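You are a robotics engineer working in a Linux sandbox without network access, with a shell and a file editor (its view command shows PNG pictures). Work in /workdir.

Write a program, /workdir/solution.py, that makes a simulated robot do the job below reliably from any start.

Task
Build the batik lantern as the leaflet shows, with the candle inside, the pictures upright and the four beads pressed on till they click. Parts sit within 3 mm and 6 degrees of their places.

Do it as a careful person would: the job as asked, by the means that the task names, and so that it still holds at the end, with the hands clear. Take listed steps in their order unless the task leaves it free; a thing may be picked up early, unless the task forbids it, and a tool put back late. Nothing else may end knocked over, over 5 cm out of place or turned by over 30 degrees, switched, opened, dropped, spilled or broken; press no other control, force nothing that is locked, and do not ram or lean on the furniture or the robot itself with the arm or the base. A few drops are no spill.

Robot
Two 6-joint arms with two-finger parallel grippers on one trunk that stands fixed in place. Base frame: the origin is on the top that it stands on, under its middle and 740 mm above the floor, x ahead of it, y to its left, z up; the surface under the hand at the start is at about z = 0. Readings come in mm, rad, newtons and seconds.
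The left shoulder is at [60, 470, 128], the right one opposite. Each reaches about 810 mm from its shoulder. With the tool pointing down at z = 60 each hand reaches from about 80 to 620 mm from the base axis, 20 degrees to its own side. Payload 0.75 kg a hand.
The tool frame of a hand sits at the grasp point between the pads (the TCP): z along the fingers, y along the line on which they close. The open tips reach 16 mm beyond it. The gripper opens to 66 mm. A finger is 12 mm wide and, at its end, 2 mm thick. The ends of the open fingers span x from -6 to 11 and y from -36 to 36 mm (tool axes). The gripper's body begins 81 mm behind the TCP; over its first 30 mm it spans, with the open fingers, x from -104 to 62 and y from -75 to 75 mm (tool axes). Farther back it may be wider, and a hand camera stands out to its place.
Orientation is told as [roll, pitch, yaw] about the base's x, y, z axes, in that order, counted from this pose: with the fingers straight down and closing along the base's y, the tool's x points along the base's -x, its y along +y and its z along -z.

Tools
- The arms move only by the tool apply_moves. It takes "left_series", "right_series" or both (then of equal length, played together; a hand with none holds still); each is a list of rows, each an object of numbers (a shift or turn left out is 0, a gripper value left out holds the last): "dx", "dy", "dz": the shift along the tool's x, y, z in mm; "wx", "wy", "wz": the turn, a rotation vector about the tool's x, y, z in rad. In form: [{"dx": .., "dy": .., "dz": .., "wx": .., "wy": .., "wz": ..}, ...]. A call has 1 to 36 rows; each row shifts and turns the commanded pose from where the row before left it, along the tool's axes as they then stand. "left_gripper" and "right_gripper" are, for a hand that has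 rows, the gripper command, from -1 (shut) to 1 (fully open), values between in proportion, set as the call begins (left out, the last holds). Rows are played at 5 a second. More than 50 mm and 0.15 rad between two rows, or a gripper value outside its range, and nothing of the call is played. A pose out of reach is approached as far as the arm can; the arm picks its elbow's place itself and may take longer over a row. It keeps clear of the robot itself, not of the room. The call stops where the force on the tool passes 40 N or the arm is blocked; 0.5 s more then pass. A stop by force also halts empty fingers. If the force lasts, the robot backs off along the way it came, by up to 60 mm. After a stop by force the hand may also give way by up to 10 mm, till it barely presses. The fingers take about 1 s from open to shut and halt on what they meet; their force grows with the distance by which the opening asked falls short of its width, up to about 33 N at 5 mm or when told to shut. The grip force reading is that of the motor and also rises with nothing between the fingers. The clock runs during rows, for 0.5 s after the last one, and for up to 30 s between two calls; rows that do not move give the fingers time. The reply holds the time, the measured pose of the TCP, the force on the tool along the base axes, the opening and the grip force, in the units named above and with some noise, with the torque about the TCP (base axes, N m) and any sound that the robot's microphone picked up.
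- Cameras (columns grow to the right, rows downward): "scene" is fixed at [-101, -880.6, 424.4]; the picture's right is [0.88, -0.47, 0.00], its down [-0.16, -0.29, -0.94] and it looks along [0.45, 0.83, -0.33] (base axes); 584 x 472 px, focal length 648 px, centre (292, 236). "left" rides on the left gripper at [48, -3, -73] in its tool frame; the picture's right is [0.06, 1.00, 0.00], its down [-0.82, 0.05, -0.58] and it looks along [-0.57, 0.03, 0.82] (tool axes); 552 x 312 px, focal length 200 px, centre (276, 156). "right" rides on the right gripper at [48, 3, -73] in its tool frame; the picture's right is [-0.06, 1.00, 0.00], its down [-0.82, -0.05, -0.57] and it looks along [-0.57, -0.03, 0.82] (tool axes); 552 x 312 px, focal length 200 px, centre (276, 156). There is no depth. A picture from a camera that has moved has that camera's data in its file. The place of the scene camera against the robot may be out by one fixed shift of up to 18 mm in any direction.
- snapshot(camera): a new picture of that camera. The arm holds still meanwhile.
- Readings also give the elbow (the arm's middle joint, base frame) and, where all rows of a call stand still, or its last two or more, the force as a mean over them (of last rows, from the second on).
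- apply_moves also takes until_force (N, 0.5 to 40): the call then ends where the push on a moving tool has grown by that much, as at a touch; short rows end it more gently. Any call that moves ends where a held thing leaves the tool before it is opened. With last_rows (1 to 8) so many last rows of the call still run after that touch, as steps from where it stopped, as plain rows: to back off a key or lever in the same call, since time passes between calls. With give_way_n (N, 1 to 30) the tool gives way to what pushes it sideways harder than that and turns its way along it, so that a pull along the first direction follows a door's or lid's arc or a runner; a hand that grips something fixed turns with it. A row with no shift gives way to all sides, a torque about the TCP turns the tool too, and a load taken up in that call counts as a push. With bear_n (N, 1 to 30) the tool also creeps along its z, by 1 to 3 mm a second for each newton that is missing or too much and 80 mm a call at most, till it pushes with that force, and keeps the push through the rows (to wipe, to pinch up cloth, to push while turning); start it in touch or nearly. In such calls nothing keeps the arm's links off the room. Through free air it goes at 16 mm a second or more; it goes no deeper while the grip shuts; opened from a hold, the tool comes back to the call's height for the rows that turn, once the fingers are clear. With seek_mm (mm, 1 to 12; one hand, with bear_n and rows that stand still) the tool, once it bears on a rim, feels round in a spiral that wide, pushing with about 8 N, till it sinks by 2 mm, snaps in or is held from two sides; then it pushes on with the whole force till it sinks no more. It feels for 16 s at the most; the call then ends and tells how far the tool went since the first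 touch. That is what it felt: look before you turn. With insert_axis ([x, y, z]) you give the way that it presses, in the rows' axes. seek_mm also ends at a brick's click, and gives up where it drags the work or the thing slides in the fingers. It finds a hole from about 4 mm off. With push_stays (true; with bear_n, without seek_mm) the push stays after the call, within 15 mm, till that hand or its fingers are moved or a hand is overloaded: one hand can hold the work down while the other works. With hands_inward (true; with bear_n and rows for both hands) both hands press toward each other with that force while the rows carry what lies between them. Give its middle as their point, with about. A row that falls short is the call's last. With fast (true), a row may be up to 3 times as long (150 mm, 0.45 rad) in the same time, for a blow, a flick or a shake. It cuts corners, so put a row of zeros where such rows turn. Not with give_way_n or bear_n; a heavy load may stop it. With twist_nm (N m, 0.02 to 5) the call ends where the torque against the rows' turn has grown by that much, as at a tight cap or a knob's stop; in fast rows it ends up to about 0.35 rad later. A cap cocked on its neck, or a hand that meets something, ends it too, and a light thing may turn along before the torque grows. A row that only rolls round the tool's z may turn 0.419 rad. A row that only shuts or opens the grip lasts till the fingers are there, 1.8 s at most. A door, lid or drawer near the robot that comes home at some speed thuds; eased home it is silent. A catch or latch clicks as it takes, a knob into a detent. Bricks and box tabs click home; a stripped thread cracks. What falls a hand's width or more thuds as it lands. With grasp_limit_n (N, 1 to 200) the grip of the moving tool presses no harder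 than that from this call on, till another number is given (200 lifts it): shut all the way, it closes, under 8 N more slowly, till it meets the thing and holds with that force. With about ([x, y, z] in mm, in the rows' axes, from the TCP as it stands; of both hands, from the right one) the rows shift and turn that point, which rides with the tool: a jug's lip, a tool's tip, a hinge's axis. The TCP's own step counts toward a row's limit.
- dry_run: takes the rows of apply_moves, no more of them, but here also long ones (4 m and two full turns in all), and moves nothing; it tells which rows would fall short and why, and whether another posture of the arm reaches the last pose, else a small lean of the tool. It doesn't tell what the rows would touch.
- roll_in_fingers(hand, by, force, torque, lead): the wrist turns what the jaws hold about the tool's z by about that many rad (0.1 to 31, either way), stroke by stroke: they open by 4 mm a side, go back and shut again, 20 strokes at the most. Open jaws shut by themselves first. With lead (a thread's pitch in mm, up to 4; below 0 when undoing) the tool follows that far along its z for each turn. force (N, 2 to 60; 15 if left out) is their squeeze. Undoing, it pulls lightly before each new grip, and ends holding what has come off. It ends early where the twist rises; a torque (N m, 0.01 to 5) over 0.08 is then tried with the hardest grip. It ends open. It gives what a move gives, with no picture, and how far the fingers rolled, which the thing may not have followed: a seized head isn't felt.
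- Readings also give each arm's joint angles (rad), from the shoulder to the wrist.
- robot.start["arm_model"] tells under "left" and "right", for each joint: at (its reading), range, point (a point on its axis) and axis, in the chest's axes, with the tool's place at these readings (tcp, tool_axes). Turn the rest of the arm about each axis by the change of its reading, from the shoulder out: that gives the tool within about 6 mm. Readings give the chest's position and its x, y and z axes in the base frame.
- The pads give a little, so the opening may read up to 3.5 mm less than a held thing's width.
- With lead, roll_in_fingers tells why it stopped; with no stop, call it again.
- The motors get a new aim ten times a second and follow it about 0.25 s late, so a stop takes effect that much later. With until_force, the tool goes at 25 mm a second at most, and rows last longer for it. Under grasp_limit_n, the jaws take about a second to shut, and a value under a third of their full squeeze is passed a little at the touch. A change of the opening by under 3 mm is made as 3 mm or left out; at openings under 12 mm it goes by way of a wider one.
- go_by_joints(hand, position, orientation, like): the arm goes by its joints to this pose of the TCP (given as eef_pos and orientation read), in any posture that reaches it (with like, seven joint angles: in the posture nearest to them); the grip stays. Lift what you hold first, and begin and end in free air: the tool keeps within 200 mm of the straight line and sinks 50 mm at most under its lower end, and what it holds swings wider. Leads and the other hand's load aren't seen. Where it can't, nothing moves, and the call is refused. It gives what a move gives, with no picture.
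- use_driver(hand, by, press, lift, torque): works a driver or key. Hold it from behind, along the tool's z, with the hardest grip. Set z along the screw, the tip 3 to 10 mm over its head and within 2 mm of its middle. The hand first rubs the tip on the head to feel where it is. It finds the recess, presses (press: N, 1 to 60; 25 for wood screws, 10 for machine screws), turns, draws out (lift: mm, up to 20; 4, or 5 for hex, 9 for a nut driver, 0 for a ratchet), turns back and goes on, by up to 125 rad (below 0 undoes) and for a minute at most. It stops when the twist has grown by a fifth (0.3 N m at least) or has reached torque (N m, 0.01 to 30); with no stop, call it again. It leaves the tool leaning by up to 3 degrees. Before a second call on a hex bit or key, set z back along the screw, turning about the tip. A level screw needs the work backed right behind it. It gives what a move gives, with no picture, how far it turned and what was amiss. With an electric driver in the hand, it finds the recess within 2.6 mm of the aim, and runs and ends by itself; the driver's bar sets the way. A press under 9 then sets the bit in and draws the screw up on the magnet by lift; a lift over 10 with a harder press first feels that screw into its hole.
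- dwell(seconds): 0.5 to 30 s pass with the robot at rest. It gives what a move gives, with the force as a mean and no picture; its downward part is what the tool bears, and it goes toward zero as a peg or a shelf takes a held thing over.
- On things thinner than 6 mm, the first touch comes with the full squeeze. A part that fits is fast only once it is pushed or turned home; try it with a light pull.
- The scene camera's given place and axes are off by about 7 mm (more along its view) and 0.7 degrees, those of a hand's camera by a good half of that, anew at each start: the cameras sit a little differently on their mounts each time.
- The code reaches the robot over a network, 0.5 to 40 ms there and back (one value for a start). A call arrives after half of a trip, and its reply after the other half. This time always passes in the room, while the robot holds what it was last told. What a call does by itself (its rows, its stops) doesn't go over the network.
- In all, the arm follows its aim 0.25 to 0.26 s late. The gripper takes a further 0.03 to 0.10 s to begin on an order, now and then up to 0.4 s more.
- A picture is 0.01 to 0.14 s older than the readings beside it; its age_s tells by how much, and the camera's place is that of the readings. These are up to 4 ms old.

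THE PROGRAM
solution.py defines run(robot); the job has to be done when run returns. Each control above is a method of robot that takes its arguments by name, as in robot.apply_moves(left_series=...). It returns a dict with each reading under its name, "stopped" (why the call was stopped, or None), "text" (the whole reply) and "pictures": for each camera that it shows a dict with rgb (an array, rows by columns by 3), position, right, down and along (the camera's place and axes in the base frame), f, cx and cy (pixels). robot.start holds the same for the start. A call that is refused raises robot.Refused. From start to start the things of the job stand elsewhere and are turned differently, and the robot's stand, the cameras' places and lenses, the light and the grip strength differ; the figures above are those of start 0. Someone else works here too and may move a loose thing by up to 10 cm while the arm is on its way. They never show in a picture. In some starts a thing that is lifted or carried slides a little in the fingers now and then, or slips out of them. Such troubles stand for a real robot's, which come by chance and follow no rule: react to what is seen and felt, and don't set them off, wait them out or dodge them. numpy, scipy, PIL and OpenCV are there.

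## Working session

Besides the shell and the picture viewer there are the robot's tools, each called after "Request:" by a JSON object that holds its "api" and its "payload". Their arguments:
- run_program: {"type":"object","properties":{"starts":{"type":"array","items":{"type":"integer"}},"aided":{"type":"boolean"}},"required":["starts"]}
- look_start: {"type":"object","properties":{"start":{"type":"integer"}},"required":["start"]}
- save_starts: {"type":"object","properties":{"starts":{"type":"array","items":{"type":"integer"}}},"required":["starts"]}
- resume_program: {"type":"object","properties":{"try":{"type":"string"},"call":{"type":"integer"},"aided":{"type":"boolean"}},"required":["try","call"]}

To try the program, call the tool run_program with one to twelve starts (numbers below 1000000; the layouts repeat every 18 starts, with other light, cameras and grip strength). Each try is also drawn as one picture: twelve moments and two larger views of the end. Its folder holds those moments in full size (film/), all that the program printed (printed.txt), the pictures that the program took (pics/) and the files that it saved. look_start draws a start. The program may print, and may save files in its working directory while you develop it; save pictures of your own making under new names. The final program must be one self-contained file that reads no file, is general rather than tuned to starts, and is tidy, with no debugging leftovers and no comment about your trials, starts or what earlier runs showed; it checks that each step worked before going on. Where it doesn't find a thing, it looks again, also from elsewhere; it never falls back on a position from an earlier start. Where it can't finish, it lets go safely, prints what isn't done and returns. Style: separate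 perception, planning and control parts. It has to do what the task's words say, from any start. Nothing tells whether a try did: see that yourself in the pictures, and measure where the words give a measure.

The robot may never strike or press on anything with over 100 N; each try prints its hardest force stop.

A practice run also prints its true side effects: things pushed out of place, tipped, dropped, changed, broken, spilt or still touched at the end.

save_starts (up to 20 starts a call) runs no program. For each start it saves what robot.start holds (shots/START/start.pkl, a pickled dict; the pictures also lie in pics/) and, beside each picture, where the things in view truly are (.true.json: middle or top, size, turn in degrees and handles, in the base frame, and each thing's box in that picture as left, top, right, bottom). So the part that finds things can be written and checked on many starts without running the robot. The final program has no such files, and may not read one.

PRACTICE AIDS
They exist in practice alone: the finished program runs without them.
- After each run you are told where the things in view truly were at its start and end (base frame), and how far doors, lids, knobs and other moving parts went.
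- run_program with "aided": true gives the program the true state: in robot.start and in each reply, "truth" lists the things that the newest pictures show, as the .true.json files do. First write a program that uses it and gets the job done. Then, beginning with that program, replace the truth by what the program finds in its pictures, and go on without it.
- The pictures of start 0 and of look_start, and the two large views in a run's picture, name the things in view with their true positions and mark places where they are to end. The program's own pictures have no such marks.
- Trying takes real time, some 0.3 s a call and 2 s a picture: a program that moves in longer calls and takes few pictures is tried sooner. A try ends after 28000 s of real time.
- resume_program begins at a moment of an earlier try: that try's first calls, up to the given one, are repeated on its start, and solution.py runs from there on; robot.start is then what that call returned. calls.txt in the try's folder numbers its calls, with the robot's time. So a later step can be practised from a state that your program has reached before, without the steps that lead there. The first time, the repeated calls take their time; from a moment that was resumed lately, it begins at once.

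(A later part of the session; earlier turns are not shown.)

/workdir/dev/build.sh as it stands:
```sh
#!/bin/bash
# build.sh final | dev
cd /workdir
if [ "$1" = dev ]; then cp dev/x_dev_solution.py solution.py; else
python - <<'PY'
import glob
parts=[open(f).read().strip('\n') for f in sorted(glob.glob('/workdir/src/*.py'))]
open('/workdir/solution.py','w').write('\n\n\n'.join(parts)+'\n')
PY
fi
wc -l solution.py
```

Request:
{"api": "run_program", "payload": {"starts": [123,124,125,126,127,128,129,130,131,132,133,134], "aided": false}}

```text
start 123: the program ran to its end; ended at 1049 s after 651 calls; force stops 0; side effects: none; picture: runs/045_start123/film.png
truly, at the start (base frame, mm): lantern base middle [303.0, 29.0, 9.0], turned -122.0 degrees; battery candle middle [452.0, 382.0, 25.0], turned 18.0 degrees; grooved post middle [322.0, 340.0, 72.0], turned -89.0 degrees; grooved post middle [323.0, 285.0, 72.0], turned 1.0 degrees; grooved post middle [324.0, 230.0, 72.0], turned -89.0 degrees; grooved post middle [326.0, 175.0, 72.0], turned -179.0 degrees; flower pane middle [354.0, -288.0, 58.0], turned -64.0 degrees; flower pane middle [446.0, -355.0, 58.0], turned -64.0 degrees; fish pane middle [397.0, -379.0, 58.0], turned -64.0 degrees; fish pane middle [402.0, -265.0, 58.0], turned -64.0 degrees; lantern roof middle [103.0, -127.0, 22.0], turned 174.0 degrees; corner bead middle [73.0, 13.0, 9.0], turned 21.0 degrees; corner bead middle [389.0, 332.0, 9.0], turned 124.0 degrees; corner bead middle [493.0, 164.0, 9.0], turned -43.0 degrees; corner bead middle [149.0, 286.0, 9.0], turned 141.0 degrees; post rack middle [324.0, 257.0, 8.0], turned -89.0 degrees
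truly, at the end (base frame, mm): lantern base middle [232.0, -48.0, 9.0], turned -151.0 degrees; grooved post middle [248.0, 9.0, 72.0], turned -151.0 degrees; grooved post middle [216.0, -105.0, 72.0], turned 29.0 degrees; grooved post middle [175.0, -32.0, 72.0], turned -61.0 degrees; grooved post middle [289.0, -64.0, 72.0], turned 119.0 degrees; flower pane middle [196.0, -68.0, 70.0], turned 119.0 degrees; fish pane middle [253.0, -85.0, 70.0], turned -151.0 degrees; lantern roof middle [232.0, -48.0, 145.0], turned -151.0 degrees; corner bead middle [216.0, -105.0, 138.0], turned 37.0 degrees; corner bead middle [248.0, 9.0, 138.0], turned 41.0 degrees; corner bead middle [289.0, -64.0, 138.0], turned -69.0 degrees; corner bead middle [175.0, -32.0, 138.0], turned 168.0 degrees; pane rack middle [399.0, -322.0, 12.0], turned -64.0 degrees; post rack middle [325.0, 257.0, 8.0], turned -89.0 degrees
The lantern is built.

start 124: the program ran to its end; ended at 1149 s after 697 calls; force stops 0; side effects: none; picture: runs/045_start124/film.png
truly, at the start (base frame, mm): lantern base middle [221.0, -244.0, 9.0], turned -26.0 degrees; battery candle middle [144.0, 239.0, 25.0], turned -103.0 degrees; grooved post middle [438.0, 253.0, 72.0], turned -89.0 degrees; grooved post middle [439.0, 198.0, 72.0], turned 1.0 degrees; grooved post middle [439.0, 143.0, 72.0], turned -89.0 degrees; grooved post middle [440.0, 88.0, 72.0], turned -179.0 degrees; flower pane middle [415.0, -315.0, 58.0], turned -105.0 degrees; flower pane middle [441.0, -426.0, 58.0], turned -105.0 degrees; fish pane middle [389.0, -412.0, 58.0], turned -105.0 degrees; fish pane middle [467.0, -329.0, 58.0], turned -105.0 degrees; lantern roof middle [344.0, -19.0, 22.0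], turned -83.0 degrees; corner bead middle [287.0, 196.0, 9.0], turned 173.0 degrees; corner bead middle [105.0, -1.0, 9.0], turned 128.0 degrees; corner bead middle [224.0, 188.0, 9.0], turned 3.0 degrees; corner bead middle [428.0, -114.0, 9.0], turned 163.0 degrees; pane rack middle [428.0, -371.0, 12.0], turned -105.0 degrees
truly, at the end (base frame, mm): lantern base middle [192.0, -50.0, 9.0], turned -45.0 degrees; grooved post middle [132.0, -50.0, 72.0], turned -45.0 degrees; grooved post middle [192.0, 9.0, 72.0], turned -135.0 degrees; grooved post middle [251.0, -50.0, 72.0], turned 135.0 degrees; fish pane middle [162.0, -21.0, 70.0], turned -135.0 degrees; lantern roof middle [192.0, -50.0, 145.0], turned -45.0 degrees; corner bead middle [192.0, 9.0, 138.0], turned 157.0 degrees; corner bead middle [251.0, -50.0, 138.0], turned 136.0 degrees; corner bead middle [132.0, -50.0, 138.0], turned 166.0 degrees; corner bead middle [192.0, -110.0, 138.0], turned -174.0 degrees; pane rack middle [428.0, -371.0, 12.0], turned -105.0 degrees; post rack middle [439.0, 170.0, 8.0], turned -89.0 degrees
Trouble: the bead is not where it was.
Trouble: the post's grooves face another way than it seemed from afar.
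The lantern is built.

start 125: the program ran to its end; ended at 910 s after 550 calls; force stops 0; side effects: none; picture: runs/045_start125/film.png
truly, at the start (base frame, mm): lantern base middle [140.0, 95.0, 9.0], turned -81.0 degrees; battery candle middle [218.0, 426.0, 25.0], turned -149.0 degrees; grooved post middle [342.0, 475.0, 72.0], turned -78.0 degrees; grooved post middle [354.0, 421.0, 72.0], turned 12.0 degrees; grooved post middle [366.0, 368.0, 72.0], turned -78.0 degrees; grooved post middle [378.0, 314.0, 72.0], turned -168.0 degrees; flower pane middle [344.0, -121.0, 58.0], turned -87.0 degrees; flower pane middle [402.0, -218.0, 58.0], turned -87.0 degrees; fish pane middle [348.0, -221.0, 58.0], turned -87.0 degrees; fish pane middle [398.0, -119.0, 58.0], turned -87.0 degrees; lantern roof middle [210.0, -104.0, 22.0], turned 155.0 degrees; corner bead middle [196.0, 307.0, 9.0], turned -26.0 degrees; corner bead middle [353.0, 41.0, 9.0], turned -154.0 degrees; corner bead middle [304.0, 158.0, 9.0], turned -132.0 degrees; corner bead middle [303.0, 5.0, 9.0], turned -160.0 degrees; pane rack middle [373.0, -170.0, 12.0], turned -87.0 degrees
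truly, at the end (base frame, mm): lantern base middle [176.0, -46.0, 9.0], turned -76.0 degrees; grooved post middle [125.0, -16.0, 72.0], turned -76.0 degrees; grooved post middle [206.0, 4.0, 72.0], turned -166.0 degrees; grooved post middle [227.0, -77.0, 72.0], turned 104.0 degrees; flower pane middle [166.0, -5.0, 70.0], turned -166.0 degrees; lantern roof middle [176.0, -46.0, 145.0], turned 104.0 degrees; corner bead middle [206.0, 4.0, 138.0], turned -73.0 degrees; corner bead middle [226.0, -77.0, 138.0], turned -132.0 degrees; corner bead middle [125.0, -16.0, 138.0], turned -130.0 degrees; corner bead middle [145.0, -97.0, 138.0], turned -95.0 degrees; post rack middle [360.0, 395.0, 8.0], turned -77.0 degrees; pane rack middle [373.0, -170.0, 12.0], turned -87.0 degrees
The lantern is built.

start 126: the program ran to its end; ended at 1009 s after 630 calls; force stops 0; side effects: none; picture: runs/045_start126/film.png
truly, at the start (base frame, mm): lantern base middle [411.0, 47.0, 9.0], turned -91.0 degrees; battery candle middle [200.0, 1.0, 25.0], turned -45.0 degrees; grooved post middle [337.0, 320.0, 72.0], turned -89.0 degrees; grooved post middle [338.0, 265.0, 72.0], turned 1.0 degrees; grooved post middle [339.0, 210.0, 72.0], turned -89.0 degrees; grooved post middle [340.0, 155.0, 72.0], turned -179.0 degrees; flower pane middle [339.0, -341.0, 58.0], turned -100.0 degrees; flower pane middle [376.0, -448.0, 58.0], turned -100.0 degrees; fish pane middle [323.0, -440.0, 58.0], turned -100.0 degrees; fish pane middle [393.0, -350.0, 58.0], turned -100.0 degrees; lantern roof middle [308.0, -164.0, 22.0], turned -61.0 degrees; corner bead middle [128.0, 146.0, 9.0], turned 14.0 degrees; corner bead middle [406.0, 209.0, 9.0],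 turned 6.0 degrees; corner bead middle [231.0, 170.0, 9.0], turned 73.0 degrees; corner bead middle [63.0, 328.0, 9.0], turned 114.0 degrees; pane rack middle [358.0, -395.0, 12.0], turned -100.0 degrees
truly, at the end (base frame, mm): lantern base middle [181.0, -42.0, 9.0], turned -44.0 degrees; grooved post middle [181.0, 17.0, 72.0], turned -134.0 degrees; grooved post middle [241.0, -42.0, 72.0], turned 136.0 degrees; grooved post middle [122.0, -43.0, 72.0], turned -44.0 degrees; fish pane middle [151.0, -13.0, 70.0], turned -135.0 degrees; lantern roof middle [182.0, -42.0, 145.0], turned -44.0 degrees; corner bead middle [182.0, -101.0, 138.0], turned 42.0 degrees; corner bead middle [122.0, -43.0, 138.0], turned -136.0 degrees; corner bead middle [241.0, -42.0, 138.0], turned 115.0 degrees; corner bead middle [181.0, 17.0, 138.0], turned 133.0 degrees; pane rack middle [358.0, -395.0, 12.0], turned -100.0 degrees; post rack middle [337.0, 238.0, 8.0], turned -89.0 degrees
The lantern is built.

start 127: the program ran to its end; ended at 1007 s after 656 calls; force stops 0; side effects: none; picture: runs/045_start127/film.png
truly, at the start (base frame, mm): lantern base middle [208.0, -10.0, 9.0], turned -175.0 degrees; battery candle middle [411.0, 285.0, 25.0], turned -9.0 degrees; grooved post middle [317.0, 269.0, 72.0], turned -88.0 degrees; grooved post middle [319.0, 214.0, 72.0], turned 2.0 degrees; grooved post middle [322.0, 159.0, 72.0], turned -88.0 degrees; grooved post middle [324.0, 104.0, 72.0], turned -178.0 degrees; flower pane middle [302.0, -249.0, 58.0], turned -105.0 degrees; flower pane middle [328.0, -360.0, 58.0], turned -105.0 degrees; fish pane middle [276.0, -346.0, 58.0], turned -105.0 degrees; fish pane middle [354.0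, -263.0, 58.0], turned -105.0 degrees; lantern roof middle [106.0, -217.0, 22.0], turned 79.0 degrees; corner bead middle [260.0, 94.0, 9.0], turned -150.0 degrees; corner bead middle [202.0, 286.0, 9.0], turned 179.0 degrees; corner bead middle [459.0, -36.0, 9.0], turned -70.0 degrees; corner bead middle [387.0, -97.0, 9.0], turned 166.0 degrees; post rack middle [321.0, 186.0, 8.0], turned -88.0 degrees
truly, at the end (base frame, mm): lantern base middle [177.0, -39.0, 9.0], turned -148.0 degrees; grooved post middle [191.0, 19.0, 72.0], turned -148.0 degrees; grooved post middle [163.0, -96.0, 72.0], turned 32.0 degrees; grooved post middle [119.0, -25.0, 72.0], turned -58.0 degrees; fish pane middle [155.0, -3.0, 70.0], turned -148.0 degrees; lantern roof middle [177.0, -38.0, 145.0], turned 32.0 degrees; corner bead middle [119.0, -25.0, 138.0], turned -155.0 degrees; corner bead middle [191.0, 19.0, 138.0], turned 149.0 degrees; corner bead middle [163.0, -96.0, 138.0], turned 3.0 degrees; corner bead middle [235.0, -52.0, 138.0], turned 127.0 degrees; pane rack middle [314.0, -304.0, 12.0], turned -105.0 degrees; post rack middle [321.0, 186.0, 8.0], turned -88.0 degrees
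The lantern is built.

start 128: the program ran to its end; ended at 1752 s after 1321 calls; force stops 0; side effects: none; picture: runs/045_start128/film.png
truly, at the start (base frame, mm): lantern base middle [137.0, -17.0, 9.0], turned -5.0 degrees; battery candle middle [62.0, 114.0, 25.0], turned 145.0 degrees; grooved post middle [293.0, 454.0, 72.0], turned -78.0 degrees; grooved post middle [304.0, 400.0, 72.0], turned 12.0 degrees; grooved post middle [316.0, 346.0, 72.0], turned -78.0 degrees; grooved post middle [327.0, 293.0, 72.0], turned -168.0 degrees; flower pane middle [331.0, -247.0, 58.0], turned -93.0 degrees; flower pane middle [380.0, -350.0, 58.0], turned -93.0 degrees; fish pane middle [326.0, -347.0, 58.0], turned -93.0 degrees; fish pane middle [385.0, -250.0, 58.0], turned -93.0 degrees; lantern roof middle [340.0, -42.0, 22.0], turned -106.0 degrees; corner bead middle [271.0, 150.0, 9.0], turned 67.0 degrees; corner bead middle [343.0, 119.0, 9.0], turned -51.0 degrees; corner bead middle [138.0, 169.0, 9.0], turned -148.0 degrees; corner bead middle [234.0, 108.0, 9.0], turned -35.0 degrees; leaflet middle [566.0, 13.0, 133.0], turned -96.0 degrees
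truly, at the end (base frame, mm): lantern base middle [179.0, -46.0, 9.0], turned -46.0 degrees; grooved post middle [181.0, 13.0, 72.0], turned -136.0 degrees; grooved post middle [239.0, -48.0, 72.0], turned 134.0 degrees; grooved post middle [120.0, -45.0, 72.0], turned -47.0 degrees; flower pane middle [210.0, -17.0, 70.0], turned -47.0 degrees; fish pane middle [151.0, -16.0, 70.0], turned -137.0 degrees; lantern roof middle [179.0, -46.0, 145.0], turned -136.0 degrees; corner bead middle [181.0, 13.0, 138.0], turned 56.0 degrees; corner bead middle [178.0, -105.0, 138.0], turned -44.0 degrees; corner bead middle [120.0, -45.0, 138.0], turned 151.0 degrees; corner bead middle [239.0, -48.0, 138.0], turned -24.0 degrees; post rack middle [308.0, 375.0, 8.0], turned -78.0 degrees; pane rack middle [357.0, -298.0, 12.0], turned -93.0 degrees
Trouble: the flower pane did not go into its place.
Trouble: the flower pane did not go into its place.
Trouble: the flower pane did not go into its place.
Trouble: the bead is not where it was.
The lantern is built.

start 129: the program ran to its end; ended at 1019 s after 626 calls; force stops 0; side effects: none; picture: runs/045_start129/film.png
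truly, at the start (base frame, mm): lantern base middle [87.0, -171.0, 9.0], turned -150.0 degrees; battery candle middle [134.0, 277.0, 25.0], turned -150.0 degrees; grooved post middle [401.0, 231.0, 72.0], turned -91.0 degrees; grooved post middle [400.0, 176.0, 72.0], turned -1.0 degrees; grooved post middle [399.0, 121.0, 72.0], turned -91.0 degrees; grooved post middle [398.0, 66.0, 72.0], turned 179.0 degrees; flower pane middle [459.0, -240.0, 58.0], turned -108.0 degrees; flower pane middle [480.0, -351.0, 58.0], turned -108.0 degrees; fish pane middle [429.0, -335.0, 58.0], turned -108.0 degrees; fish pane middle [510.0, -256.0, 58.0], turned -108.0 degrees; lantern roof middle [459.0, -78.0, 22.0], turned 179.0 degrees; corner bead middle [250.0, 73.0, 9.0], turned 98.0 degrees; corner bead middle [278.0, 156.0, 9.0], turned 50.0 degrees; post rack middle [400.0, 148.0, 8.0], turned -91.0 degrees; pane rack middle [469.0, -295.0, 12.0], turned -108.0 degrees; leaflet middle [651.0, 49.0, 133.0], turned -87.0 degrees
truly, at the end (base frame, mm): lantern base middle [183.0, -47.0, 9.0], turned 134.0 degrees; grooved post middle [123.0, -46.0, 72.0], turned -46.0 degrees; grooved post middle [184.0, 13.0, 72.0], turned -135.0 degrees; fish pane middle [153.0, -17.0, 70.0], turned -136.0 degrees; lantern roof middle [183.0, -47.0, 145.0], turned 134.0 degrees; corner bead middle [123.0, -46.0, 138.0], turned -88.0 degrees; corner bead middle [242.0, -48.0, 138.0], turned 61.0 degrees; corner bead middle [184.0, 13.0, 138.0], turned 147.0 degrees; corner bead middle [182.0, -107.0, 138.0], turned 148.0 degrees; pane rack middle [471.0, -295.0, 12.0], turned -108.0 degrees; post rack middle [398.0, 149.0, 8.0], turned -91.0 degrees
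Trouble: the right hand did not get down to the roof.
The lantern is built.

start 130: the program ran to its end; ended at 1708 s after 1143 calls; force stops 0; side effects: none; picture: runs/045_start130/film.png
truly, at the start (base frame, mm): lantern base middle [63.0, 141.0, 9.0], turned 72.0 degrees; battery candle middle [439.0, -34.0, 25.0], turned 31.0 degrees; grooved post middle [302.0, 185.0, 72.0], turned -75.0 degrees; grooved post middle [317.0, 132.0, 72.0], turned 15.0 degrees; grooved post middle [332.0, 79.0, 72.0], turned -75.0 degrees; grooved post middle [346.0, 26.0, 72.0], turned -165.0 degrees; flower pane middle [314.0, -345.0, 58.0], turned -88.0 degrees; flower pane middle [371.0, -444.0, 58.0], turned -88.0 degrees; fish pane middle [317.0, -445.0, 58.0], turned -88.0 degrees; fish pane middle [368.0, -344.0, 58.0], turned -88.0 degrees; lantern roof middle [310.0, -150.0, 22.0], turned -141.0 degrees; corner bead middle [446.0, 288.0, 9.0], turned 47.0 degrees; corner bead middle [321.0, 397.0, 9.0], turned -121.0 degrees; corner bead middle [454.0, 152.0, 9.0], turned 68.0 degrees; corner bead middle [377.0, -37.0, 9.0], turned 39.0 degrees; post rack middle [324.0, 105.0, 8.0], turned -75.0 degrees
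truly, at the end (base frame, mm): lantern base middle [176.0, -47.0, 9.0], turned -31.0 degrees; grooved post middle [234.0, -33.0, 72.0], turned 149.0 degrees; grooved post middle [118.0, -61.0, 72.0], turned -31.0 degrees; grooved post middle [162.0, 10.0, 72.0], turned -121.0 degrees; grooved post middle [190.0, -105.0, 72.0], turned 59.0 degrees; flower pane middle [154.0, -83.0, 70.0], turned -31.0 degrees; fish pane middle [141.0, -25.0, 70.0], turned -121.0 degrees; fish pane middle [212.0, -68.0, 70.0], turned -121.0 degrees; lantern roof middle [176.0, -47.0, 145.0], turned -121.0 degrees; corner bead middle [446.0, 288.0, 9.0], turned 47.0 degrees; corner bead middle [118.0, -61.0, 138.0], turned 173.0 degrees; corner bead middle [441.0, 151.0, 9.0], turned 70.0 degrees; corner bead middle [175.0, -341.0, 10.0], turned 139.0 degrees; pane rack middle [344.0, -394.0, 12.0], turned -89.0 degrees; post rack middle [324.0, 105.0, 8.0], turned -75.0 degrees
Trouble: the bead did not stay where it was put.
Trouble: the bead did not go into its place.
Trouble: the bead is not where it was.
Trouble: the bead did not go into its place.
Trouble: the bead did not go into its place.
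Trouble: the bead did not go into its place.
Stopped: the bead did not go into its place.
Not done: 3 x bead not in place

start 131: the program ran to its end; ended at 1040 s after 642 calls; force stops 0; side effects: none; picture: runs/045_start131/film.png
truly, at the start (base frame, mm): lantern base middle [376.0, 100.0, 9.0], turned -135.0 degrees; battery candle middle [397.0, -64.0, 25.0], turned 174.0 degrees; grooved post middle [330.0, 432.0, 72.0], turned -105.0 degrees; grooved post middle [317.0, 379.0, 72.0], turned -15.0 degrees; grooved post middle [303.0, 326.0, 72.0], turned -105.0 degrees; grooved post middle [289.0, 272.0, 72.0], turned 165.0 degrees; flower pane middle [266.0, -86.0, 58.0], turned -117.0 degrees; flower pane middle [268.0, -200.0, 58.0], turned -117.0 degrees; fish pane middle [220.0, -175.0, 58.0], turned -117.0 degrees; fish pane middle [314.0, -111.0, 58.0], turned -117.0 degrees; lantern roof middle [128.0, 128.0, 22.0], turned 160.0 degrees; corner bead middle [245.0, 513.0, 9.0], turned 9.0 degrees; corner bead middle [205.0, 318.0, 9.0], turned -14.0 degrees; corner bead middle [407.0, 473.0, 9.0], turned 117.0 degrees; corner bead middle [212.0, 369.0, 9.0], turned 85.0 degrees; pane rack middle [267.0, -143.0, 12.0], turned -117.0 degrees
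truly, at the end (base frame, mm): lantern base middle [171.0, -50.0, 9.0], turned 61.0 degrees; grooved post middle [114.0, -66.0, 72.0], turned -29.0 degrees; grooved post middle [229.0, -34.0, 72.0], turned 151.0 degrees; grooved post middle [155.0, 7.0, 72.0], turned -119.0 degrees; flower pane middle [192.0, -13.0, 70.0], turned -29.0 degrees; fish pane middle [135.0, -29.0, 70.0], turned -119.0 degrees; lantern roof middle [171.0, -50.0, 145.0], turned 151.0 degrees; corner bead middle [229.0, -34.0, 138.0], turned 169.0 degrees; corner bead middle [155.0, 7.0, 138.0], turned -42.0 degrees; corner bead middle [114.0, -66.0, 138.0], turned 87.0 degrees; corner bead middle [187.0, -107.0, 138.0], turned -69.0 degrees; post rack middle [308.0, 352.0, 8.0], turned -105.0 degrees; pane rack middle [267.0, -144.0, 12.0], turned -117.0 degrees
The lantern is built.

start 132: the program ran to its end; ended at 962 s after 600 calls; force stops 0; side effects: none; picture: runs/045_start132/film.png
truly, at the start (base frame, mm): lantern base middle [137.0, -111.0, 9.0], turned 60.0 degrees; battery candle middle [360.0, -160.0, 25.0], turned -93.0 degrees; grooved post middle [348.0, 259.0, 72.0], turned -103.0 degrees; grooved post middle [335.0, 206.0, 72.0], turned -13.0 degrees; grooved post middle [323.0, 152.0, 72.0], turned -103.0 degrees; grooved post middle [311.0, 98.0, 72.0], turned 167.0 degrees; flower pane middle [392.0, -298.0, 58.0], turned -106.0 degrees; flower pane middle [417.0, -409.0, 58.0], turned -106.0 degrees; fish pane middle [365.0, -394.0, 58.0], turned -106.0 degrees; fish pane middle [444.0, -312.0, 58.0], turned -106.0 degrees; lantern roof middle [230.0, -292.0, 22.0], turned -173.0 degrees; corner bead middle [214.0, 64.0,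 9.0], turned -38.0 degrees; corner bead middle [288.0, -83.0, 9.0], turned -143.0 degrees; corner bead middle [61.0, 262.0, 9.0], turned 35.0 degrees; corner bead middle [345.0, -111.0, 9.0], turned 71.0 degrees; post rack middle [329.0, 179.0, 8.0], turned -103.0 degrees
truly, at the end (base frame, mm): lantern base middle [173.0, -44.0, 9.0], turned 44.0 degrees; grooved post middle [174.0, 15.0, 72.0], turned -135.0 degrees; grooved post middle [113.0, -44.0, 72.0], turned -46.0 degrees; grooved post middle [172.0, -103.0, 72.0], turned 45.0 degrees; flower pane middle [142.0, -73.0, 70.0], turned -46.0 degrees; lantern roof middle [173.0, -44.0, 145.0], turned -136.0 degrees; corner bead middle [174.0, 15.0, 138.0], turned -179.0 degrees; corner bead middle [172.0, -103.0, 138.0], turned 114.0 degrees; corner bead middle [113.0, -44.0, 138.0], turned -16.0 degrees; corner bead middle [232.0, -45.0, 138.0], turned 42.0 degrees; pane rack middle [406.0, -353.0, 12.0], turned -106.0 degrees; post rack middle [328.0, 179.0, 8.0], turned -103.0 degrees
The lantern is built.

start 133: the program ran to its end; ended at 1149 s after 680 calls; force stops 0; side effects: none; picture: runs/045_start133/film.png
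truly, at the start (base frame, mm): lantern base middle [390.0, -173.0, 9.0], turned 32.0 degrees; battery candle middle [106.0, 279.0, 25.0], turned 4.0 degrees; grooved post middle [349.0, 200.0, 72.0], turned -92.0 degrees; grooved post middle [348.0, 145.0, 72.0], turned -2.0 degrees; grooved post middle [346.0, 90.0, 72.0], turned -92.0 degrees; grooved post middle [344.0, 35.0, 72.0], turned 178.0 degrees; flower pane middle [469.0, -334.0, 58.0], turned -116.0 degrees; flower pane middle [473.0, -448.0, 58.0], turned -116.0 degrees; fish pane middle [425.0, -424.0, 58.0], turned -116.0 degrees; fish pane middle [517.0, -358.0, 58.0], turned -116.0 degrees; lantern roof middle [140.0, -264.0, 22.0], turned -57.0 degrees; corner bead middle [206.0, 22.0, 9.0], turned -80.0 degrees; corner bead middle [151.0, 17.0, 9.0], turned -19.0 degrees; corner bead middle [467.0, 132.0, 9.0], turned 96.0 degrees; corner bead middle [261.0, 157.0, 9.0], turned -60.0 degrees; post rack middle [347.0, 118.0, 8.0], turned -92.0 degrees
truly, at the end (base frame, mm): lantern base middle [173.0, -36.0, 9.0], turned 30.0 degrees; grooved post middle [116.0, -20.0, 72.0], turned -60.0 degrees; grooved post middle [158.0, -93.0, 72.0], turned 30.0 degrees; grooved post middle [189.0, 22.0, 72.0], turned -150.0 degrees; grooved post middle [231.0, -51.0, 72.0], turned 120.0 degrees; flower pane middle [137.0, -57.0, 70.0], turned -60.0 degrees; fish pane middle [195.0, -72.0, 70.0], turned -150.0 degrees; fish pane middle [153.0, 1.0, 70.0], turned -150.0 degrees; lantern roof middle [173.0, -36.0, 145.0], turned -60.0 degrees; corner bead middle [189.0, 22.0, 138.0], turned -4.0 degrees; corner bead middle [158.0, -93.0, 138.0], turned -41.0 degrees; corner bead middle [116.0, -20.0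, 138.0], turned -113.0 degrees; corner bead middle [231.0, -51.0, 138.0], turned -83.0 degrees; pane rack middle [471.0, -392.0, 12.0], turned -117.0 degrees; post rack middle [346.0, 118.0, 8.0], turned -92.0 degrees
Trouble: the roof slipped out of the fingers.
The lantern is built.

start 134: the program ran to its end; ended at 949 s after 564 calls; force stops 0; side effects: none; picture: runs/045_start134/film.png
truly, at the start (base frame, mm): lantern base middle [291.0, -70.0, 9.0], turned 28.0 degrees; battery candle middle [464.0, 91.0, 25.0], turned 1.0 degrees; grooved post middle [334.0, 241.0, 72.0], turned -92.0 degrees; grooved post middle [332.0, 186.0, 72.0], turned -2.0 degrees; grooved post middle [330.0, 131.0, 72.0], turned -92.0 degrees; grooved post middle [328.0, 76.0, 72.0], turned 178.0 degrees; flower pane middle [388.0, -291.0, 58.0], turned -75.0 degrees; flower pane middle [466.0, -374.0, 58.0], turned -75.0 degrees; fish pane middle [414.0, -387.0, 58.0], turned -75.0 degrees; fish pane middle [441.0, -277.0, 58.0], turned -75.0 degrees; lantern roof middle [159.0, -310.0, 22.0], turned 47.0 degrees; corner bead middle [115.0, -36.0, 9.0], turned -93.0 degrees; corner bead middle [69.0, 262.0, 9.0], turned 162.0 degrees; corner bead middle [353.0, 334.0, 9.0], turned -98.0 degrees; corner bead middle [71.0, 83.0, 9.0], turned 82.0 degrees; post rack middle [331.0, 159.0, 8.0], turned -92.0 degrees
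truly, at the end (base frame, mm): lantern base middle [175.0, -34.0, 9.0], turned 29.0 degrees; grooved post middle [232.0, -50.0, 72.0], turned 119.0 degrees; grooved post middle [118.0, -18.0, 72.0], turned -61.0 degrees; grooved post middle [191.0, 23.0, 72.0], turned -151.0 degrees; flower pane middle [212.0, -14.0, 70.0], turned -61.0 degrees; fish pane middle [155.0, 2.0, 70.0], turned 29.0 degrees; lantern roof middle [175.0, -34.0, 145.0], turned 29.0 degrees; corner bead middle [232.0, -50.0, 138.0], turned -19.0 degrees; corner bead middle [118.0, -18.0, 138.0], turned -148.0 degrees; corner bead middle [191.0, 23.0, 138.0], turned -156.0 degrees; corner bead middle [159.0, -91.0, 138.0], turned 155.0 degrees; pane rack middle [423.0, -335.0, 12.0], turned -75.0 degrees; post rack middle [331.0, 159.0, 8.0], turned -92.0 degrees
The lantern is built.
```

View /workdir/runs/045_start130/film.png

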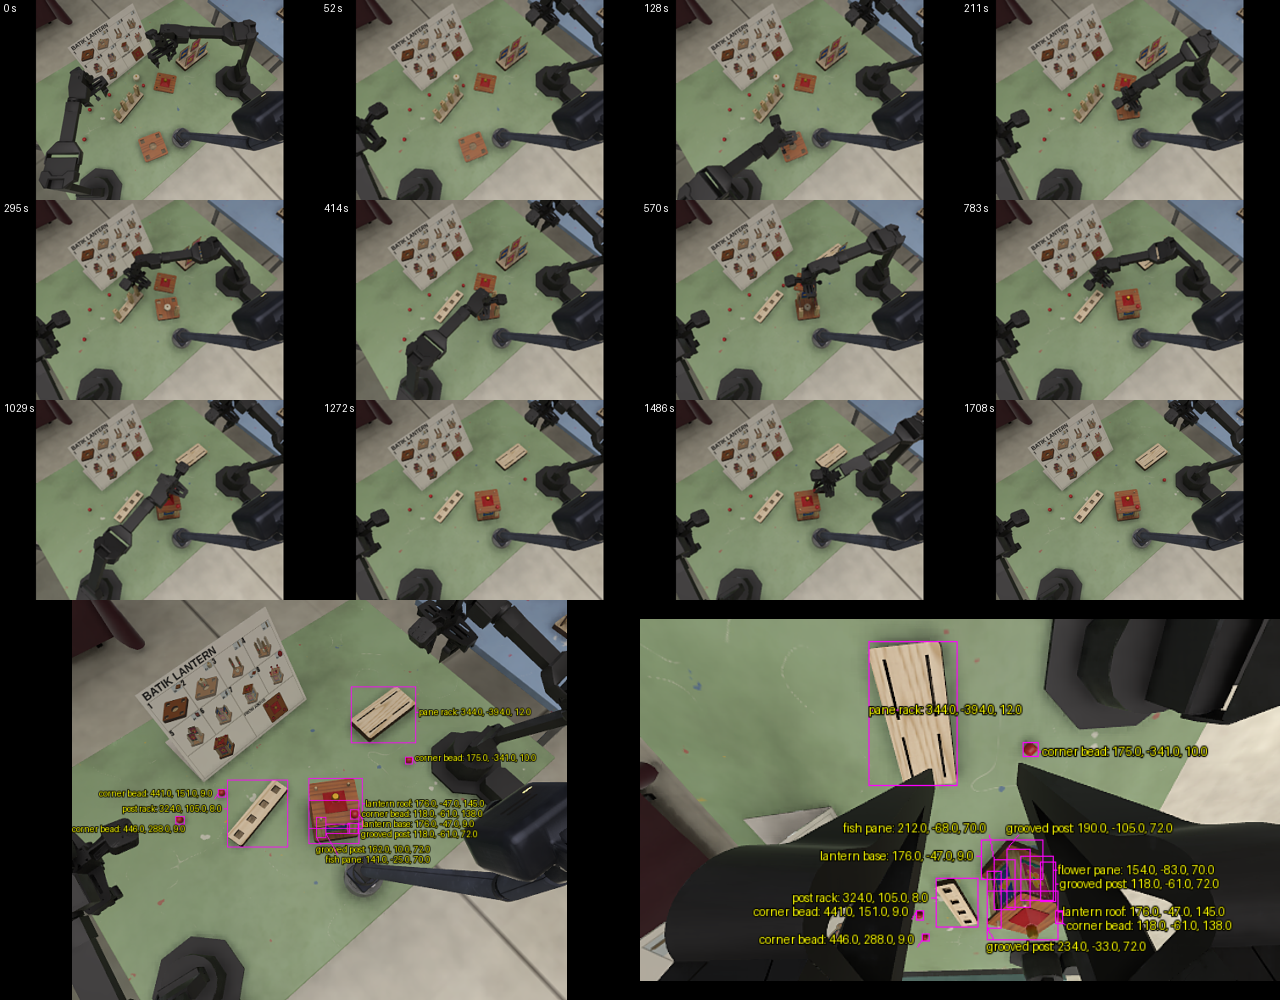

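```bash
cd /workdir && cp solution.py dev/solution_045.py && cp -r src src_045 && ls runs/045_start130 && ls runs/045_start130/pics | wc -l && head -5 runs/045_start130/calls.txt && cat dev/harness.py && cat dev/x_dev_solution.py && cat dev/sheet.py
```

```text
calls.txt
film
film.png
pics
printed.txt
solution.py
572
1 2.2 s apply_moves
2 4.3 s apply_moves
3 11.4 s apply_moves
4 18.8 s apply_moves
5 20.1 s apply_moves
"""dev-only: runs the real program with tracing"""
import pickle,time,sys,traceback,copy,os
import load
from load import *
class Rec:
    def __init__(s,robot):s._r=robot;s.start=robot.start;s.items=[('start',{},robot.start)];s.Refused=robot.Refused;s.n=0;s.truth=robot.start.get('truth',[])
    def __getattr__(s,name):
        if name.startswith('_'):raise AttributeError(name)
        def f(**k):
            r=getattr(s._r,name)(**k);s.n+=1;q=dict(r)
            q['pictures']={c:{**p,'rgb':cv2.imencode('.png',p['rgb'])[1]} for c,p in r.get('pictures',{}).items()};s.items.append((name,k,q))
            if name=='snapshot':s.truth=r.get('truth',[])
            if r.get('heard'):log('HEARD',r['heard'])
            if r.get('stopped'):log('STOPPED',r['stopped'][:150])
            if 'out of reach' in r.get('text',''):log('OUT OF REACH')
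            return r
        return f
R=None;F=None;STATES={};JOB=None
def log(*a):print(R.n,*a,file=F,flush=True)
def V(T,d=1):
    v=to_vector(T);return np.r_[v[:3],v[3:]/DEG].round(d).tolist()
NM={'base':'lantern base','roof':'lantern roof','post':'grooved post','bead':'corner bead','candle':'battery candle'}
def true(b):
    c=apply(b.pose,(0,0,b.shape.boxes[:,1,2].max()/2));T=[t for t in R.truth if t['name']==NM.get(b.name,b.name)]
    if not T:return ''
    t=min(T,key=lambda t:np.linalg.norm(c-t['centre']));return 'err%s tilt%s'%((c-t['centre']).round().astype(int).tolist(),t['tilt'])
class Pk(pickle.Pickler):
    def persistent_id(s,o):
        if isinstance(o,Rec):return 'robot'
        if isinstance(o,Calibration):return 'cal'
        if isinstance(o,dict) and 'text' in o and 'stopped' in o:return 'reply'
        if isinstance(o,Shape):
            for k,v in SHAPES.items():
                if o is v:return k
def wrap_(cls,name,before=None,after=None):
    f=getattr(cls,name)
    def g(self,*a,**k):
        c=before(self,*a,**k) if before else None
        r=f(self,*a,**k)
        if after:after(self,r,c,*a,**k)
        return r
    setattr(cls,name,g)
import io
def state(self,r,c):
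    b=io.BytesIO();Pk(b).dump((JOB.arms,JOB.bench,JOB.worker.seats));STATES[R.n]=b.getvalue()
wrap_(Arm,'look',after=state)
def ini(self,r,c,robot):
    global JOB;JOB=self
wrap_(Job,'__init__',after=ini)
wrap_(Worker,'survey',after=lambda s,r,c,f:log('SURVEY missing',s.bench.missing(),[k.name for k in s.bench.fixtures][7:],[(b.name,V(b.pose,0)[:2],true(b)) for b in s.bench.things if b.parent is None],[(a.mount_known,(a.linkage.errors[:6]/DEG).round(1).tolist()) for a in s.arms]))
wrap_(Planner,'station',after=lambda s,r,c:log('STATION',V(r,0)))
wrap_(Worker,'take',lambda s,m:log('TAKE',m.part.name,m.arm.side,'cost %.1f'%m.cost,'tilt %.0f'%(tilt_of(m.hold@TOOL_DOWN)/DEG),V(m.pose,0)[:2],'->',V(m.place,0)[:2]),lambda s,r,c,m:log('  taken',V(m.arm.seat.local),m.arm.opening))
wrap_(Worker,'look_at',lambda s,a,b,*x,**k:inverse(a.pose)@b.pose,lambda s,f,c,a,b,*x,**k:log('    look',b.name,'q %.2f %.2f n %d'%(f.quality(b),f.quality(b.chain()[-1]),f.count(b.chain()[-1])),'moved',V(inverse(c)@inverse(a.pose)@b.pose),true(b)))
def seat_after(s,v,c,a,*x):
    m=Match(v,a.held,[*s.bench.things,*v.fingers],2);log('    seat',V(a.seat.local),'q %.2f n %d'%(m.support()/(len(m.points)+5),len(m.points)),true(a.held))
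wrap_(Worker,'look_at_seat',after=seat_after)
wrap_(Worker,'align',lambda *a:R.n,lambda s,r,c,a,m,aim,*l:len(l)>1 and log('   aligned',r,R.n-c,V(inverse(m.pose@aim)@a.held.pose)))
def low_b(s,a,place,rim,fp,*_):
    s.tr=[];f=a.slide
    def g(*x,**k):
        r=f(*x,**k);s.tr.append((*V(inverse(place)@a.held.pose)[:3],round(a.push,1))) if a.held else 0;return r
    a.slide=g
def low_a(s,r,c,a,place,rim,fp,*_):
    del a.slide;log('   LOWER',a.held.name,'h %.1f'%r,'free %.1f'%fp,s.tr)
_lower=Worker.lower
def lower(s,a,*x,**k):
    low_b(s,a,*x)
    try:r=_lower(s,a,*x,**k)
    except Exception:
        del a.slide;raise
    low_a(s,r,0,a,*x);return r
Worker.lower=lower
wrap_(Worker,'press',lambda s,b:R.n,lambda s,r,c,b:log('  PRESS',True,[(x[2].get('left_mean force',[0]*3)[2],x[2].get('right_mean force',[0]*3)[2]) for x in R.items[c+1:] if x[0]!='snapshot'][-12:]))
wrap_(Worker,'regrip',lambda s,a:log('TROUBLE REGRIP',V(a.seat.local)))
def pr(*a):
    print(*a)
    if 'Trouble' in a[0] or 'Stopped' in a[0]:log('TROUBLE',a[0][9:])
load.print=pr
def go(robot):
    global R,F;R=Rec(robot);F=open('trace.txt','w');t=time.time()
    try:load.run(R)
    except BaseException:log(traceback.format_exc());raise
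    finally:
        log('END',JOB.not_done(),'cpu %d wall %d'%(time.process_time(),time.time()-t));pickle.dump(R.items,open('log.pkl','wb'));pickle.dump(STATES,open('states.pkl','wb'))
if os.path.exists('/workdir/dev/force.txt'):
    # exercise rare paths of the program itself
    _sv=Bench.survey
    def sv(s,views):
        _sv(s,views);p=s.all('post')
        if 0:s._f=1;p[1].local=p[1].local@turn(z=np.pi/2);log('FORCED post turn')
    Bench.survey=sv
    _pi=Worker.put_in
    def pi(s,arm,*a):
        if 'pane' in arm.held.name and getattr(s,'_n',0)<2:
            s._n=getattr(s,'_n',0)+1;s.look_at_seat(arm);s.regrip(arm)
        return _pi(s,arm,*a)
    Worker.put_in=pi
import sys
sys.path.insert(0,'/workdir/dev')
from harness import go as run
import cv2,numpy as np,sys
def sheet(files,cols,out,scale=1.0,label=True):
    ims=[]
    for f in files:
        im=cv2.imread(f) if isinstance(f,str) else f
        if scale!=1: im=cv2.resize(im,None,fx=scale,fy=scale,interpolation=cv2.INTER_CUBIC if scale>1 else cv2.INTER_AREA)
        if label and isinstance(f,str):
            im=im.copy();t='/'.join(f.split('/')[-3::2]) if 'shots' in f else f.split('/')[-1]
            cv2.putText(im,t,(3,im.shape[0]-5),0,0.45,(0,255,255),1)
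        ims.append(im)
    h=max(i.shape[0] for i in ims);w=max(i.shape[1] for i in ims)
    ims=[cv2.copyMakeBorder(i,0,h-i.shape[0],0,w-i.shape[1],0) for i in ims]
    while len(ims)%cols: ims.append(np.zeros_like(ims[0]))
    cv2.imwrite(out,np.vstack([np.hstack(ims[i:i+cols]) for i in range(0,len(ims),cols)]))
if __name__=='__main__':
    sheet(sys.argv[4:],int(sys.argv[2]),sys.argv[1],float(sys.argv[3]))
```

```bash
cd /workdir && ls runs/045_start130/pics | grep png | tr '\n' ' ' | cut -c1-6000; echo; awk '$2>740 && $2<900' runs/045_start130/calls.txt | tr '\n' ';' ; dev/build.sh dev
```

```text
000_left.png 000_right.png 000_scene.png 009_left.png 010_left.png 013_left.png 015_left.png 017_left.png 020_left.png 022_left.png 024_left.png 027_left.png 029_left.png 035_right.png 036_right.png 039_right.png 041_right.png 043_right.png 046_right.png 048_right.png 050_right.png 053_right.png 055_right.png 064_left.png 066_left.png 081_left.png 092_left.png 097_right.png 099_right.png 1003_right.png 1007_right.png 1012_right.png 1016_right.png 1020_right.png 1024_right.png 1028_right.png 1033_right.png 1035_right.png 1039_right.png 1041_right.png 1046_right.png 1050_right.png 1054_right.png 1059_right.png 1063_right.png 1068_right.png 1070_right.png 1074_right.png 1078_right.png 107_right.png 1085_right.png 1092_right.png 1095_right.png 1097_right.png 1104_right.png 1108_right.png 1111_right.png 1115_right.png 1118_right.png 111_right.png 1122_right.png 1125_right.png 1129_right.png 1132_right.png 1136_right.png 1139_right.png 113_right.png 1143_right.png 1146_right.png 1150_right.png 1153_right.png 1158_right.png 1161_right.png 1165_right.png 1168_right.png 1172_right.png 1175_right.png 1179_right.png 1182_right.png 1186_right.png 1192_right.png 1199_right.png 122_right.png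 127_left.png 129_left.png 141_left.png 146_left.png 153_left.png 162_left.png 167_right.png 171_right.png 185_right.png 189_right.png 193_right.png 197_right.png 206_right.png 213_left.png 215_left.png 223_left.png 227_left.png 234_left.png 237_left.png 240_left.png 247_left.png 252_left.png 262_left.png 266_right.png 268_right.png 275_right.png 281_right.png 296_right.png 299_right.png 301_right.png 308_right.png 313_right.png 317_right.png 319_right.png 340_right.png 343_right.png 345_right.png 355_right.png 360_right.png 364_right.png 379_right.png 382_right.png 384_right.png 394_right.png 399_right.png 415_right.png 418_right.png 420_right.png 429_right.png 448_right.png 453_left.png 455_left.png 462_left.png 466_left.png 469_left.png 472_left.png 474_left.png 482_left.png 489_right.png 500_right.png 505_right.png 515_right.png 519_right.png 525_right.png 527_right.png 529_right.png 531_right.png 536_left.png 538_left.png 540_left.png 542_left.png 544_left.png 546_left.png 548_left.png 550_left.png 552_left.png 557_right.png 559_right.png 561_right.png 563_right.png 566_right.png 568_right.png 570_right.png 572_right.png 574_right.png 579_left.png 581_left.png 583_left.png 585_left.png 587_left.png 591_left.png 596_right.png 598_right.png 600_right.png 602_right.png 604_right.png 607_right.png 614_left.png 616_left.png 627_left.png 634_left.png 637_left.png 639_left.png 642_left.png 646_left.png 648_left.png 650_left.png 655_left.png 657_left.png 660_left.png 663_left.png 667_left.png 669_left.png 671_left.png 673_left.png 675_left.png 678_left.png 682_left.png 688_left.png 692_left.png 696_left.png 700_left.png 704_left.png 713_left.png 717_left.png 723_left.png 728_left.png 733_left.png 735_left.png 740_left.png 742_left.png 744_left.png 746_left.png 748_left.png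 752_left.png 757_left.png 760_left.png 765_left.png 769_left.png 773_left.png 778_left.png 785_left.png 793_left.png 795_left.png 797_left.png 800_left.png 802_left.png 804_left.png 806_left.png 808_left.png 810_left.png 815_right.png 817_right.png 819_right.png 821_right.png 823_right.png 825_right.png 827_right.png 829_right.png 831_right.png 838_right.png 840_right.png 847_right.png 851_right.png 854_right.png 858_right.png 861_right.png 865_right.png 867_right.png 871_right.png 875_right.png 879_right.png 884_right.png 886_right.png 890_right.png 894_right.png 898_right.png 902_right.png 906_right.png 910_right.png 914_right.png 918_right.png 922_right.png 926_right.png 929_right.png 933_right.png 935_right.png 937_right.png 940_right.png 944_right.png 951_right.png 957_right.png 960_right.png 962_right.png 969_right.png 973_right.png 977_right.png 981_right.png 985_right.png 989_right.png 991_right.png 995_right.png 999_right.png 

442 742.8 s apply_moves;443 744.8 s apply_moves;444 752.6 s apply_moves;445 753.4 s apply_moves;446 753.4 s snapshot;447 754.9 s apply_moves;448 756.4 s apply_moves;449 758.0 s apply_moves;450 759.1 s apply_moves;451 760.2 s apply_moves;452 761.4 s apply_moves;453 762.9 s apply_moves;454 765.9 s apply_moves;455 773.9 s apply_moves;456 774.6 s apply_moves;457 774.6 s snapshot;458 776.6 s apply_moves;459 778.4 s apply_moves;460 779.9 s apply_moves;461 781.4 s apply_moves;462 781.5 s snapshot;463 782.8 s apply_moves;464 784.4 s apply_moves;465 785.9 s apply_moves;466 787.5 s apply_moves;467 789.0 s apply_moves;468 791.3 s apply_moves;469 793.7 s apply_moves;470 799.9 s apply_moves;471 799.9 s snapshot;472 801.4 s apply_moves;473 802.6 s apply_moves;474 803.7 s apply_moves;475 803.7 s snapshot;476 805.1 s apply_moves;477 806.3 s apply_moves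;478 807.4 s apply_moves;479 809.1 s apply_moves;480 810.7 s apply_moves;481 810.7 s snapshot;482 812.6 s apply_moves;483 812.6 s snapshot;484 814.5 s apply_moves;485 814.6 s snapshot;486 816.9 s apply_moves;487 816.9 s snapshot;488 821.2 s apply_moves;489 823.0 s apply_moves;490 824.5 s apply_moves;491 824.6 s snapshot;492 827.5 s apply_moves;493 827.6 s snapshot;494 829.7 s apply_moves;495 829.8 s snapshot;496 832.3 s apply_moves;497 832.4 s snapshot;498 838.2 s apply_moves;499 838.2 s snapshot;500 840.2 s apply_moves;501 840.2 s snapshot;502 842.2 s apply_moves;503 842.2 s snapshot;504 844.2 s apply_moves;505 844.2 s snapshot;506 847.2 s apply_moves;507 847.2 s snapshot;508 855.2 s apply_moves;509 856.8 s apply_moves;510 858.5 s apply_moves;511 860.1 s apply_moves;512 860.1 s snapshot;513 863.1 s apply_moves;514 863.1 s snapshot;515 865.3 s apply_moves;516 865.3 s snapshot;517 867.9 s apply_moves;518 867.9 s snapshot;519 873.7 s apply_moves;520 873.8 s snapshot;521 875.7 s apply_moves;522 875.8 s snapshot;523 877.7 s apply_moves;524 877.8 s snapshot;525 879.7 s apply_moves;526 879.7 s snapshot;527 882.7 s apply_moves;528 882.7 s snapshot;529 890.6 s apply_moves;530 892.3 s apply_moves;531 899.4 s apply_moves;3 solution.py
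```

Request:
{"api": "run_program", "payload": {"starts": [130,128], "aided": true}}

```text
start 130: the program ran to its end; ended at 889 s after 517 calls; force stops 0; side effects: none; picture: runs/046_start130/film.png
truly, at the start (base frame, mm): lantern base middle [63.0, 141.0, 9.0], turned 72.0 degrees; battery candle middle [439.0, -34.0, 25.0], turned 31.0 degrees; grooved post middle [302.0, 185.0, 72.0], turned -75.0 degrees; grooved post middle [317.0, 132.0, 72.0], turned 15.0 degrees; grooved post middle [332.0, 79.0, 72.0], turned -75.0 degrees; grooved post middle [346.0, 26.0, 72.0], turned -165.0 degrees; flower pane middle [314.0, -345.0, 58.0], turned -88.0 degrees; flower pane middle [371.0, -444.0, 58.0], turned -88.0 degrees; fish pane middle [317.0, -445.0, 58.0], turned -88.0 degrees; fish pane middle [368.0, -344.0, 58.0], turned -88.0 degrees; lantern roof middle [310.0, -150.0, 22.0], turned -141.0 degrees; corner bead middle [446.0, 288.0, 9.0], turned 47.0 degrees; corner bead middle [321.0, 397.0, 9.0], turned -121.0 degrees; corner bead middle [454.0, 152.0, 9.0], turned 68.0 degrees; corner bead middle [377.0, -37.0, 9.0], turned 39.0 degrees; post rack middle [324.0, 105.0, 8.0], turned -75.0 degrees
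truly, at the end (base frame, mm): lantern base middle [175.0, -52.0, 9.0], turned -31.0 degrees; grooved post middle [233.0, -37.0, 72.0], turned 149.0 degrees; grooved post middle [118.0, -66.0, 72.0], turned -31.0 degrees; grooved post middle [161.0, 6.0, 72.0], turned -121.0 degrees; fish pane middle [139.0, -30.0, 70.0], turned -121.0 degrees; lantern roof middle [175.0, -52.0, 145.0], turned -121.0 degrees; corner bead middle [118.0, -66.0, 138.0], turned 42.0 degrees; corner bead middle [233.0, -37.0, 138.0], turned 58.0 degrees; corner bead middle [161.0, 6.0, 138.0], turned 167.0 degrees; corner bead middle [190.0, -109.0, 138.0], turned 21.0 degrees; pane rack middle [342.0, -394.0, 12.0], turned -89.0 degrees; post rack middle [324.0, 106.0, 8.0], turned -75.0 degrees
The lantern is built.

start 128: the program ran to its end; ended at 1098 s after 679 calls; force stops 0; side effects: none; picture: runs/046_start128/film.png
truly, at the start (base frame, mm): lantern base middle [137.0, -17.0, 9.0], turned -5.0 degrees; battery candle middle [62.0, 114.0, 25.0], turned 145.0 degrees; grooved post middle [293.0, 454.0, 72.0], turned -78.0 degrees; grooved post middle [304.0, 400.0, 72.0], turned 12.0 degrees; grooved post middle [316.0, 346.0, 72.0], turned -78.0 degrees; grooved post middle [327.0, 293.0, 72.0], turned -168.0 degrees; flower pane middle [331.0, -247.0, 58.0], turned -93.0 degrees; flower pane middle [380.0, -350.0, 58.0], turned -93.0 degrees; fish pane middle [326.0, -347.0, 58.0], turned -93.0 degrees; fish pane middle [385.0, -250.0, 58.0], turned -93.0 degrees; lantern roof middle [340.0, -42.0, 22.0], turned -106.0 degrees; corner bead middle [271.0, 150.0, 9.0], turned 67.0 degrees; corner bead middle [343.0, 119.0, 9.0], turned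 -51.0 degrees; corner bead middle [138.0, 169.0, 9.0], turned -148.0 degrees; corner bead middle [234.0, 108.0, 9.0], turned -35.0 degrees; leaflet middle [566.0, 13.0, 133.0], turned -96.0 degrees
truly, at the end (base frame, mm): lantern base middle [180.0, -47.0, 9.0], turned -46.0 degrees; grooved post middle [181.0, 12.0, 72.0], turned -136.0 degrees; grooved post middle [240.0, -48.0, 72.0], turned 134.0 degrees; grooved post middle [121.0, -46.0, 72.0], turned -45.0 degrees; flower pane middle [210.0, -18.0, 70.0], turned -46.0 degrees; fish pane middle [151.0, -17.0, 70.0], turned -136.0 degrees; lantern roof middle [180.0, -47.0, 145.0], turned -136.0 degrees; corner bead middle [181.0, 12.0, 138.0], turned 56.0 degrees; corner bead middle [240.0, -48.0, 138.0], turned -22.0 degrees; corner bead middle [121.0, -46.0, 138.0], turned 153.0 degrees; corner bead middle [179.0, -106.0, 138.0], turned 32.0 degrees; post rack middle [307.0, 374.0, 8.0], turned -78.0 degrees; pane rack middle [355.0, -299.0, 12.0], turned -93.0 degrees
The lantern is built.
```

```bash
cd /workdir && P=runs/045_start130/pics && python dev/sheet.py v/a130.png 3 0.9 $P/462_left.png $P/466_left.png $P/469_left.png $P/474_left.png $P/482_left.png $P/489_right.png $P/500_right.png $P/505_right.png $P/515_right.png $P/519_right.png $P/525_right.png $P/527_right.png; cat $P/519_right.json; grep -n snapshot runs/045_start130/calls.txt | sed -n 75,110p | tr '\n' ';'
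```

```text
{"position": [186.3, -147.6, 234.2], "right": [-0.9851, 0.1626, -0.055], "down": [0.1048, 0.8238, 0.5572], "along": [0.136, 0.5432, -0.8285], "f": 200.1, "cx": 276.0, "cy": 156.0, "age_s": 0.073}360:360 614.8 s snapshot;375:375 633.4 s snapshot;378:378 639.3 s snapshot;380:380 641.2 s snapshot;389:389 656.5 s snapshot;407:407 679.6 s snapshot;412:412 697.0 s snapshot;414:414 698.8 s snapshot;420:420 714.2 s snapshot;424:424 718.0 s snapshot;427:427 720.5 s snapshot;430:430 723.1 s snapshot;432:432 724.5 s snapshot;440:440 733.7 s snapshot;446:446 753.4 s snapshot;457:457 774.6 s snapshot;462:462 781.5 s snapshot;471:471 799.9 s snapshot;475:475 803.7 s snapshot;481:481 810.7 s snapshot;483:483 812.6 s snapshot;485:485 814.6 s snapshot;487:487 816.9 s snapshot;491:491 824.6 s snapshot;493:493 827.6 s snapshot;495:495 829.8 s snapshot;497:497 832.4 s snapshot;499:499 838.2 s snapshot;501:501 840.2 s snapshot;503:503 842.2 s snapshot;505:505 844.2 s snapshot;507:507 847.2 s snapshot;512:512 860.1 s snapshot;514:514 863.1 s snapshot;516:516 865.3 s snapshot;518:518 867.9 s snapshot;
```

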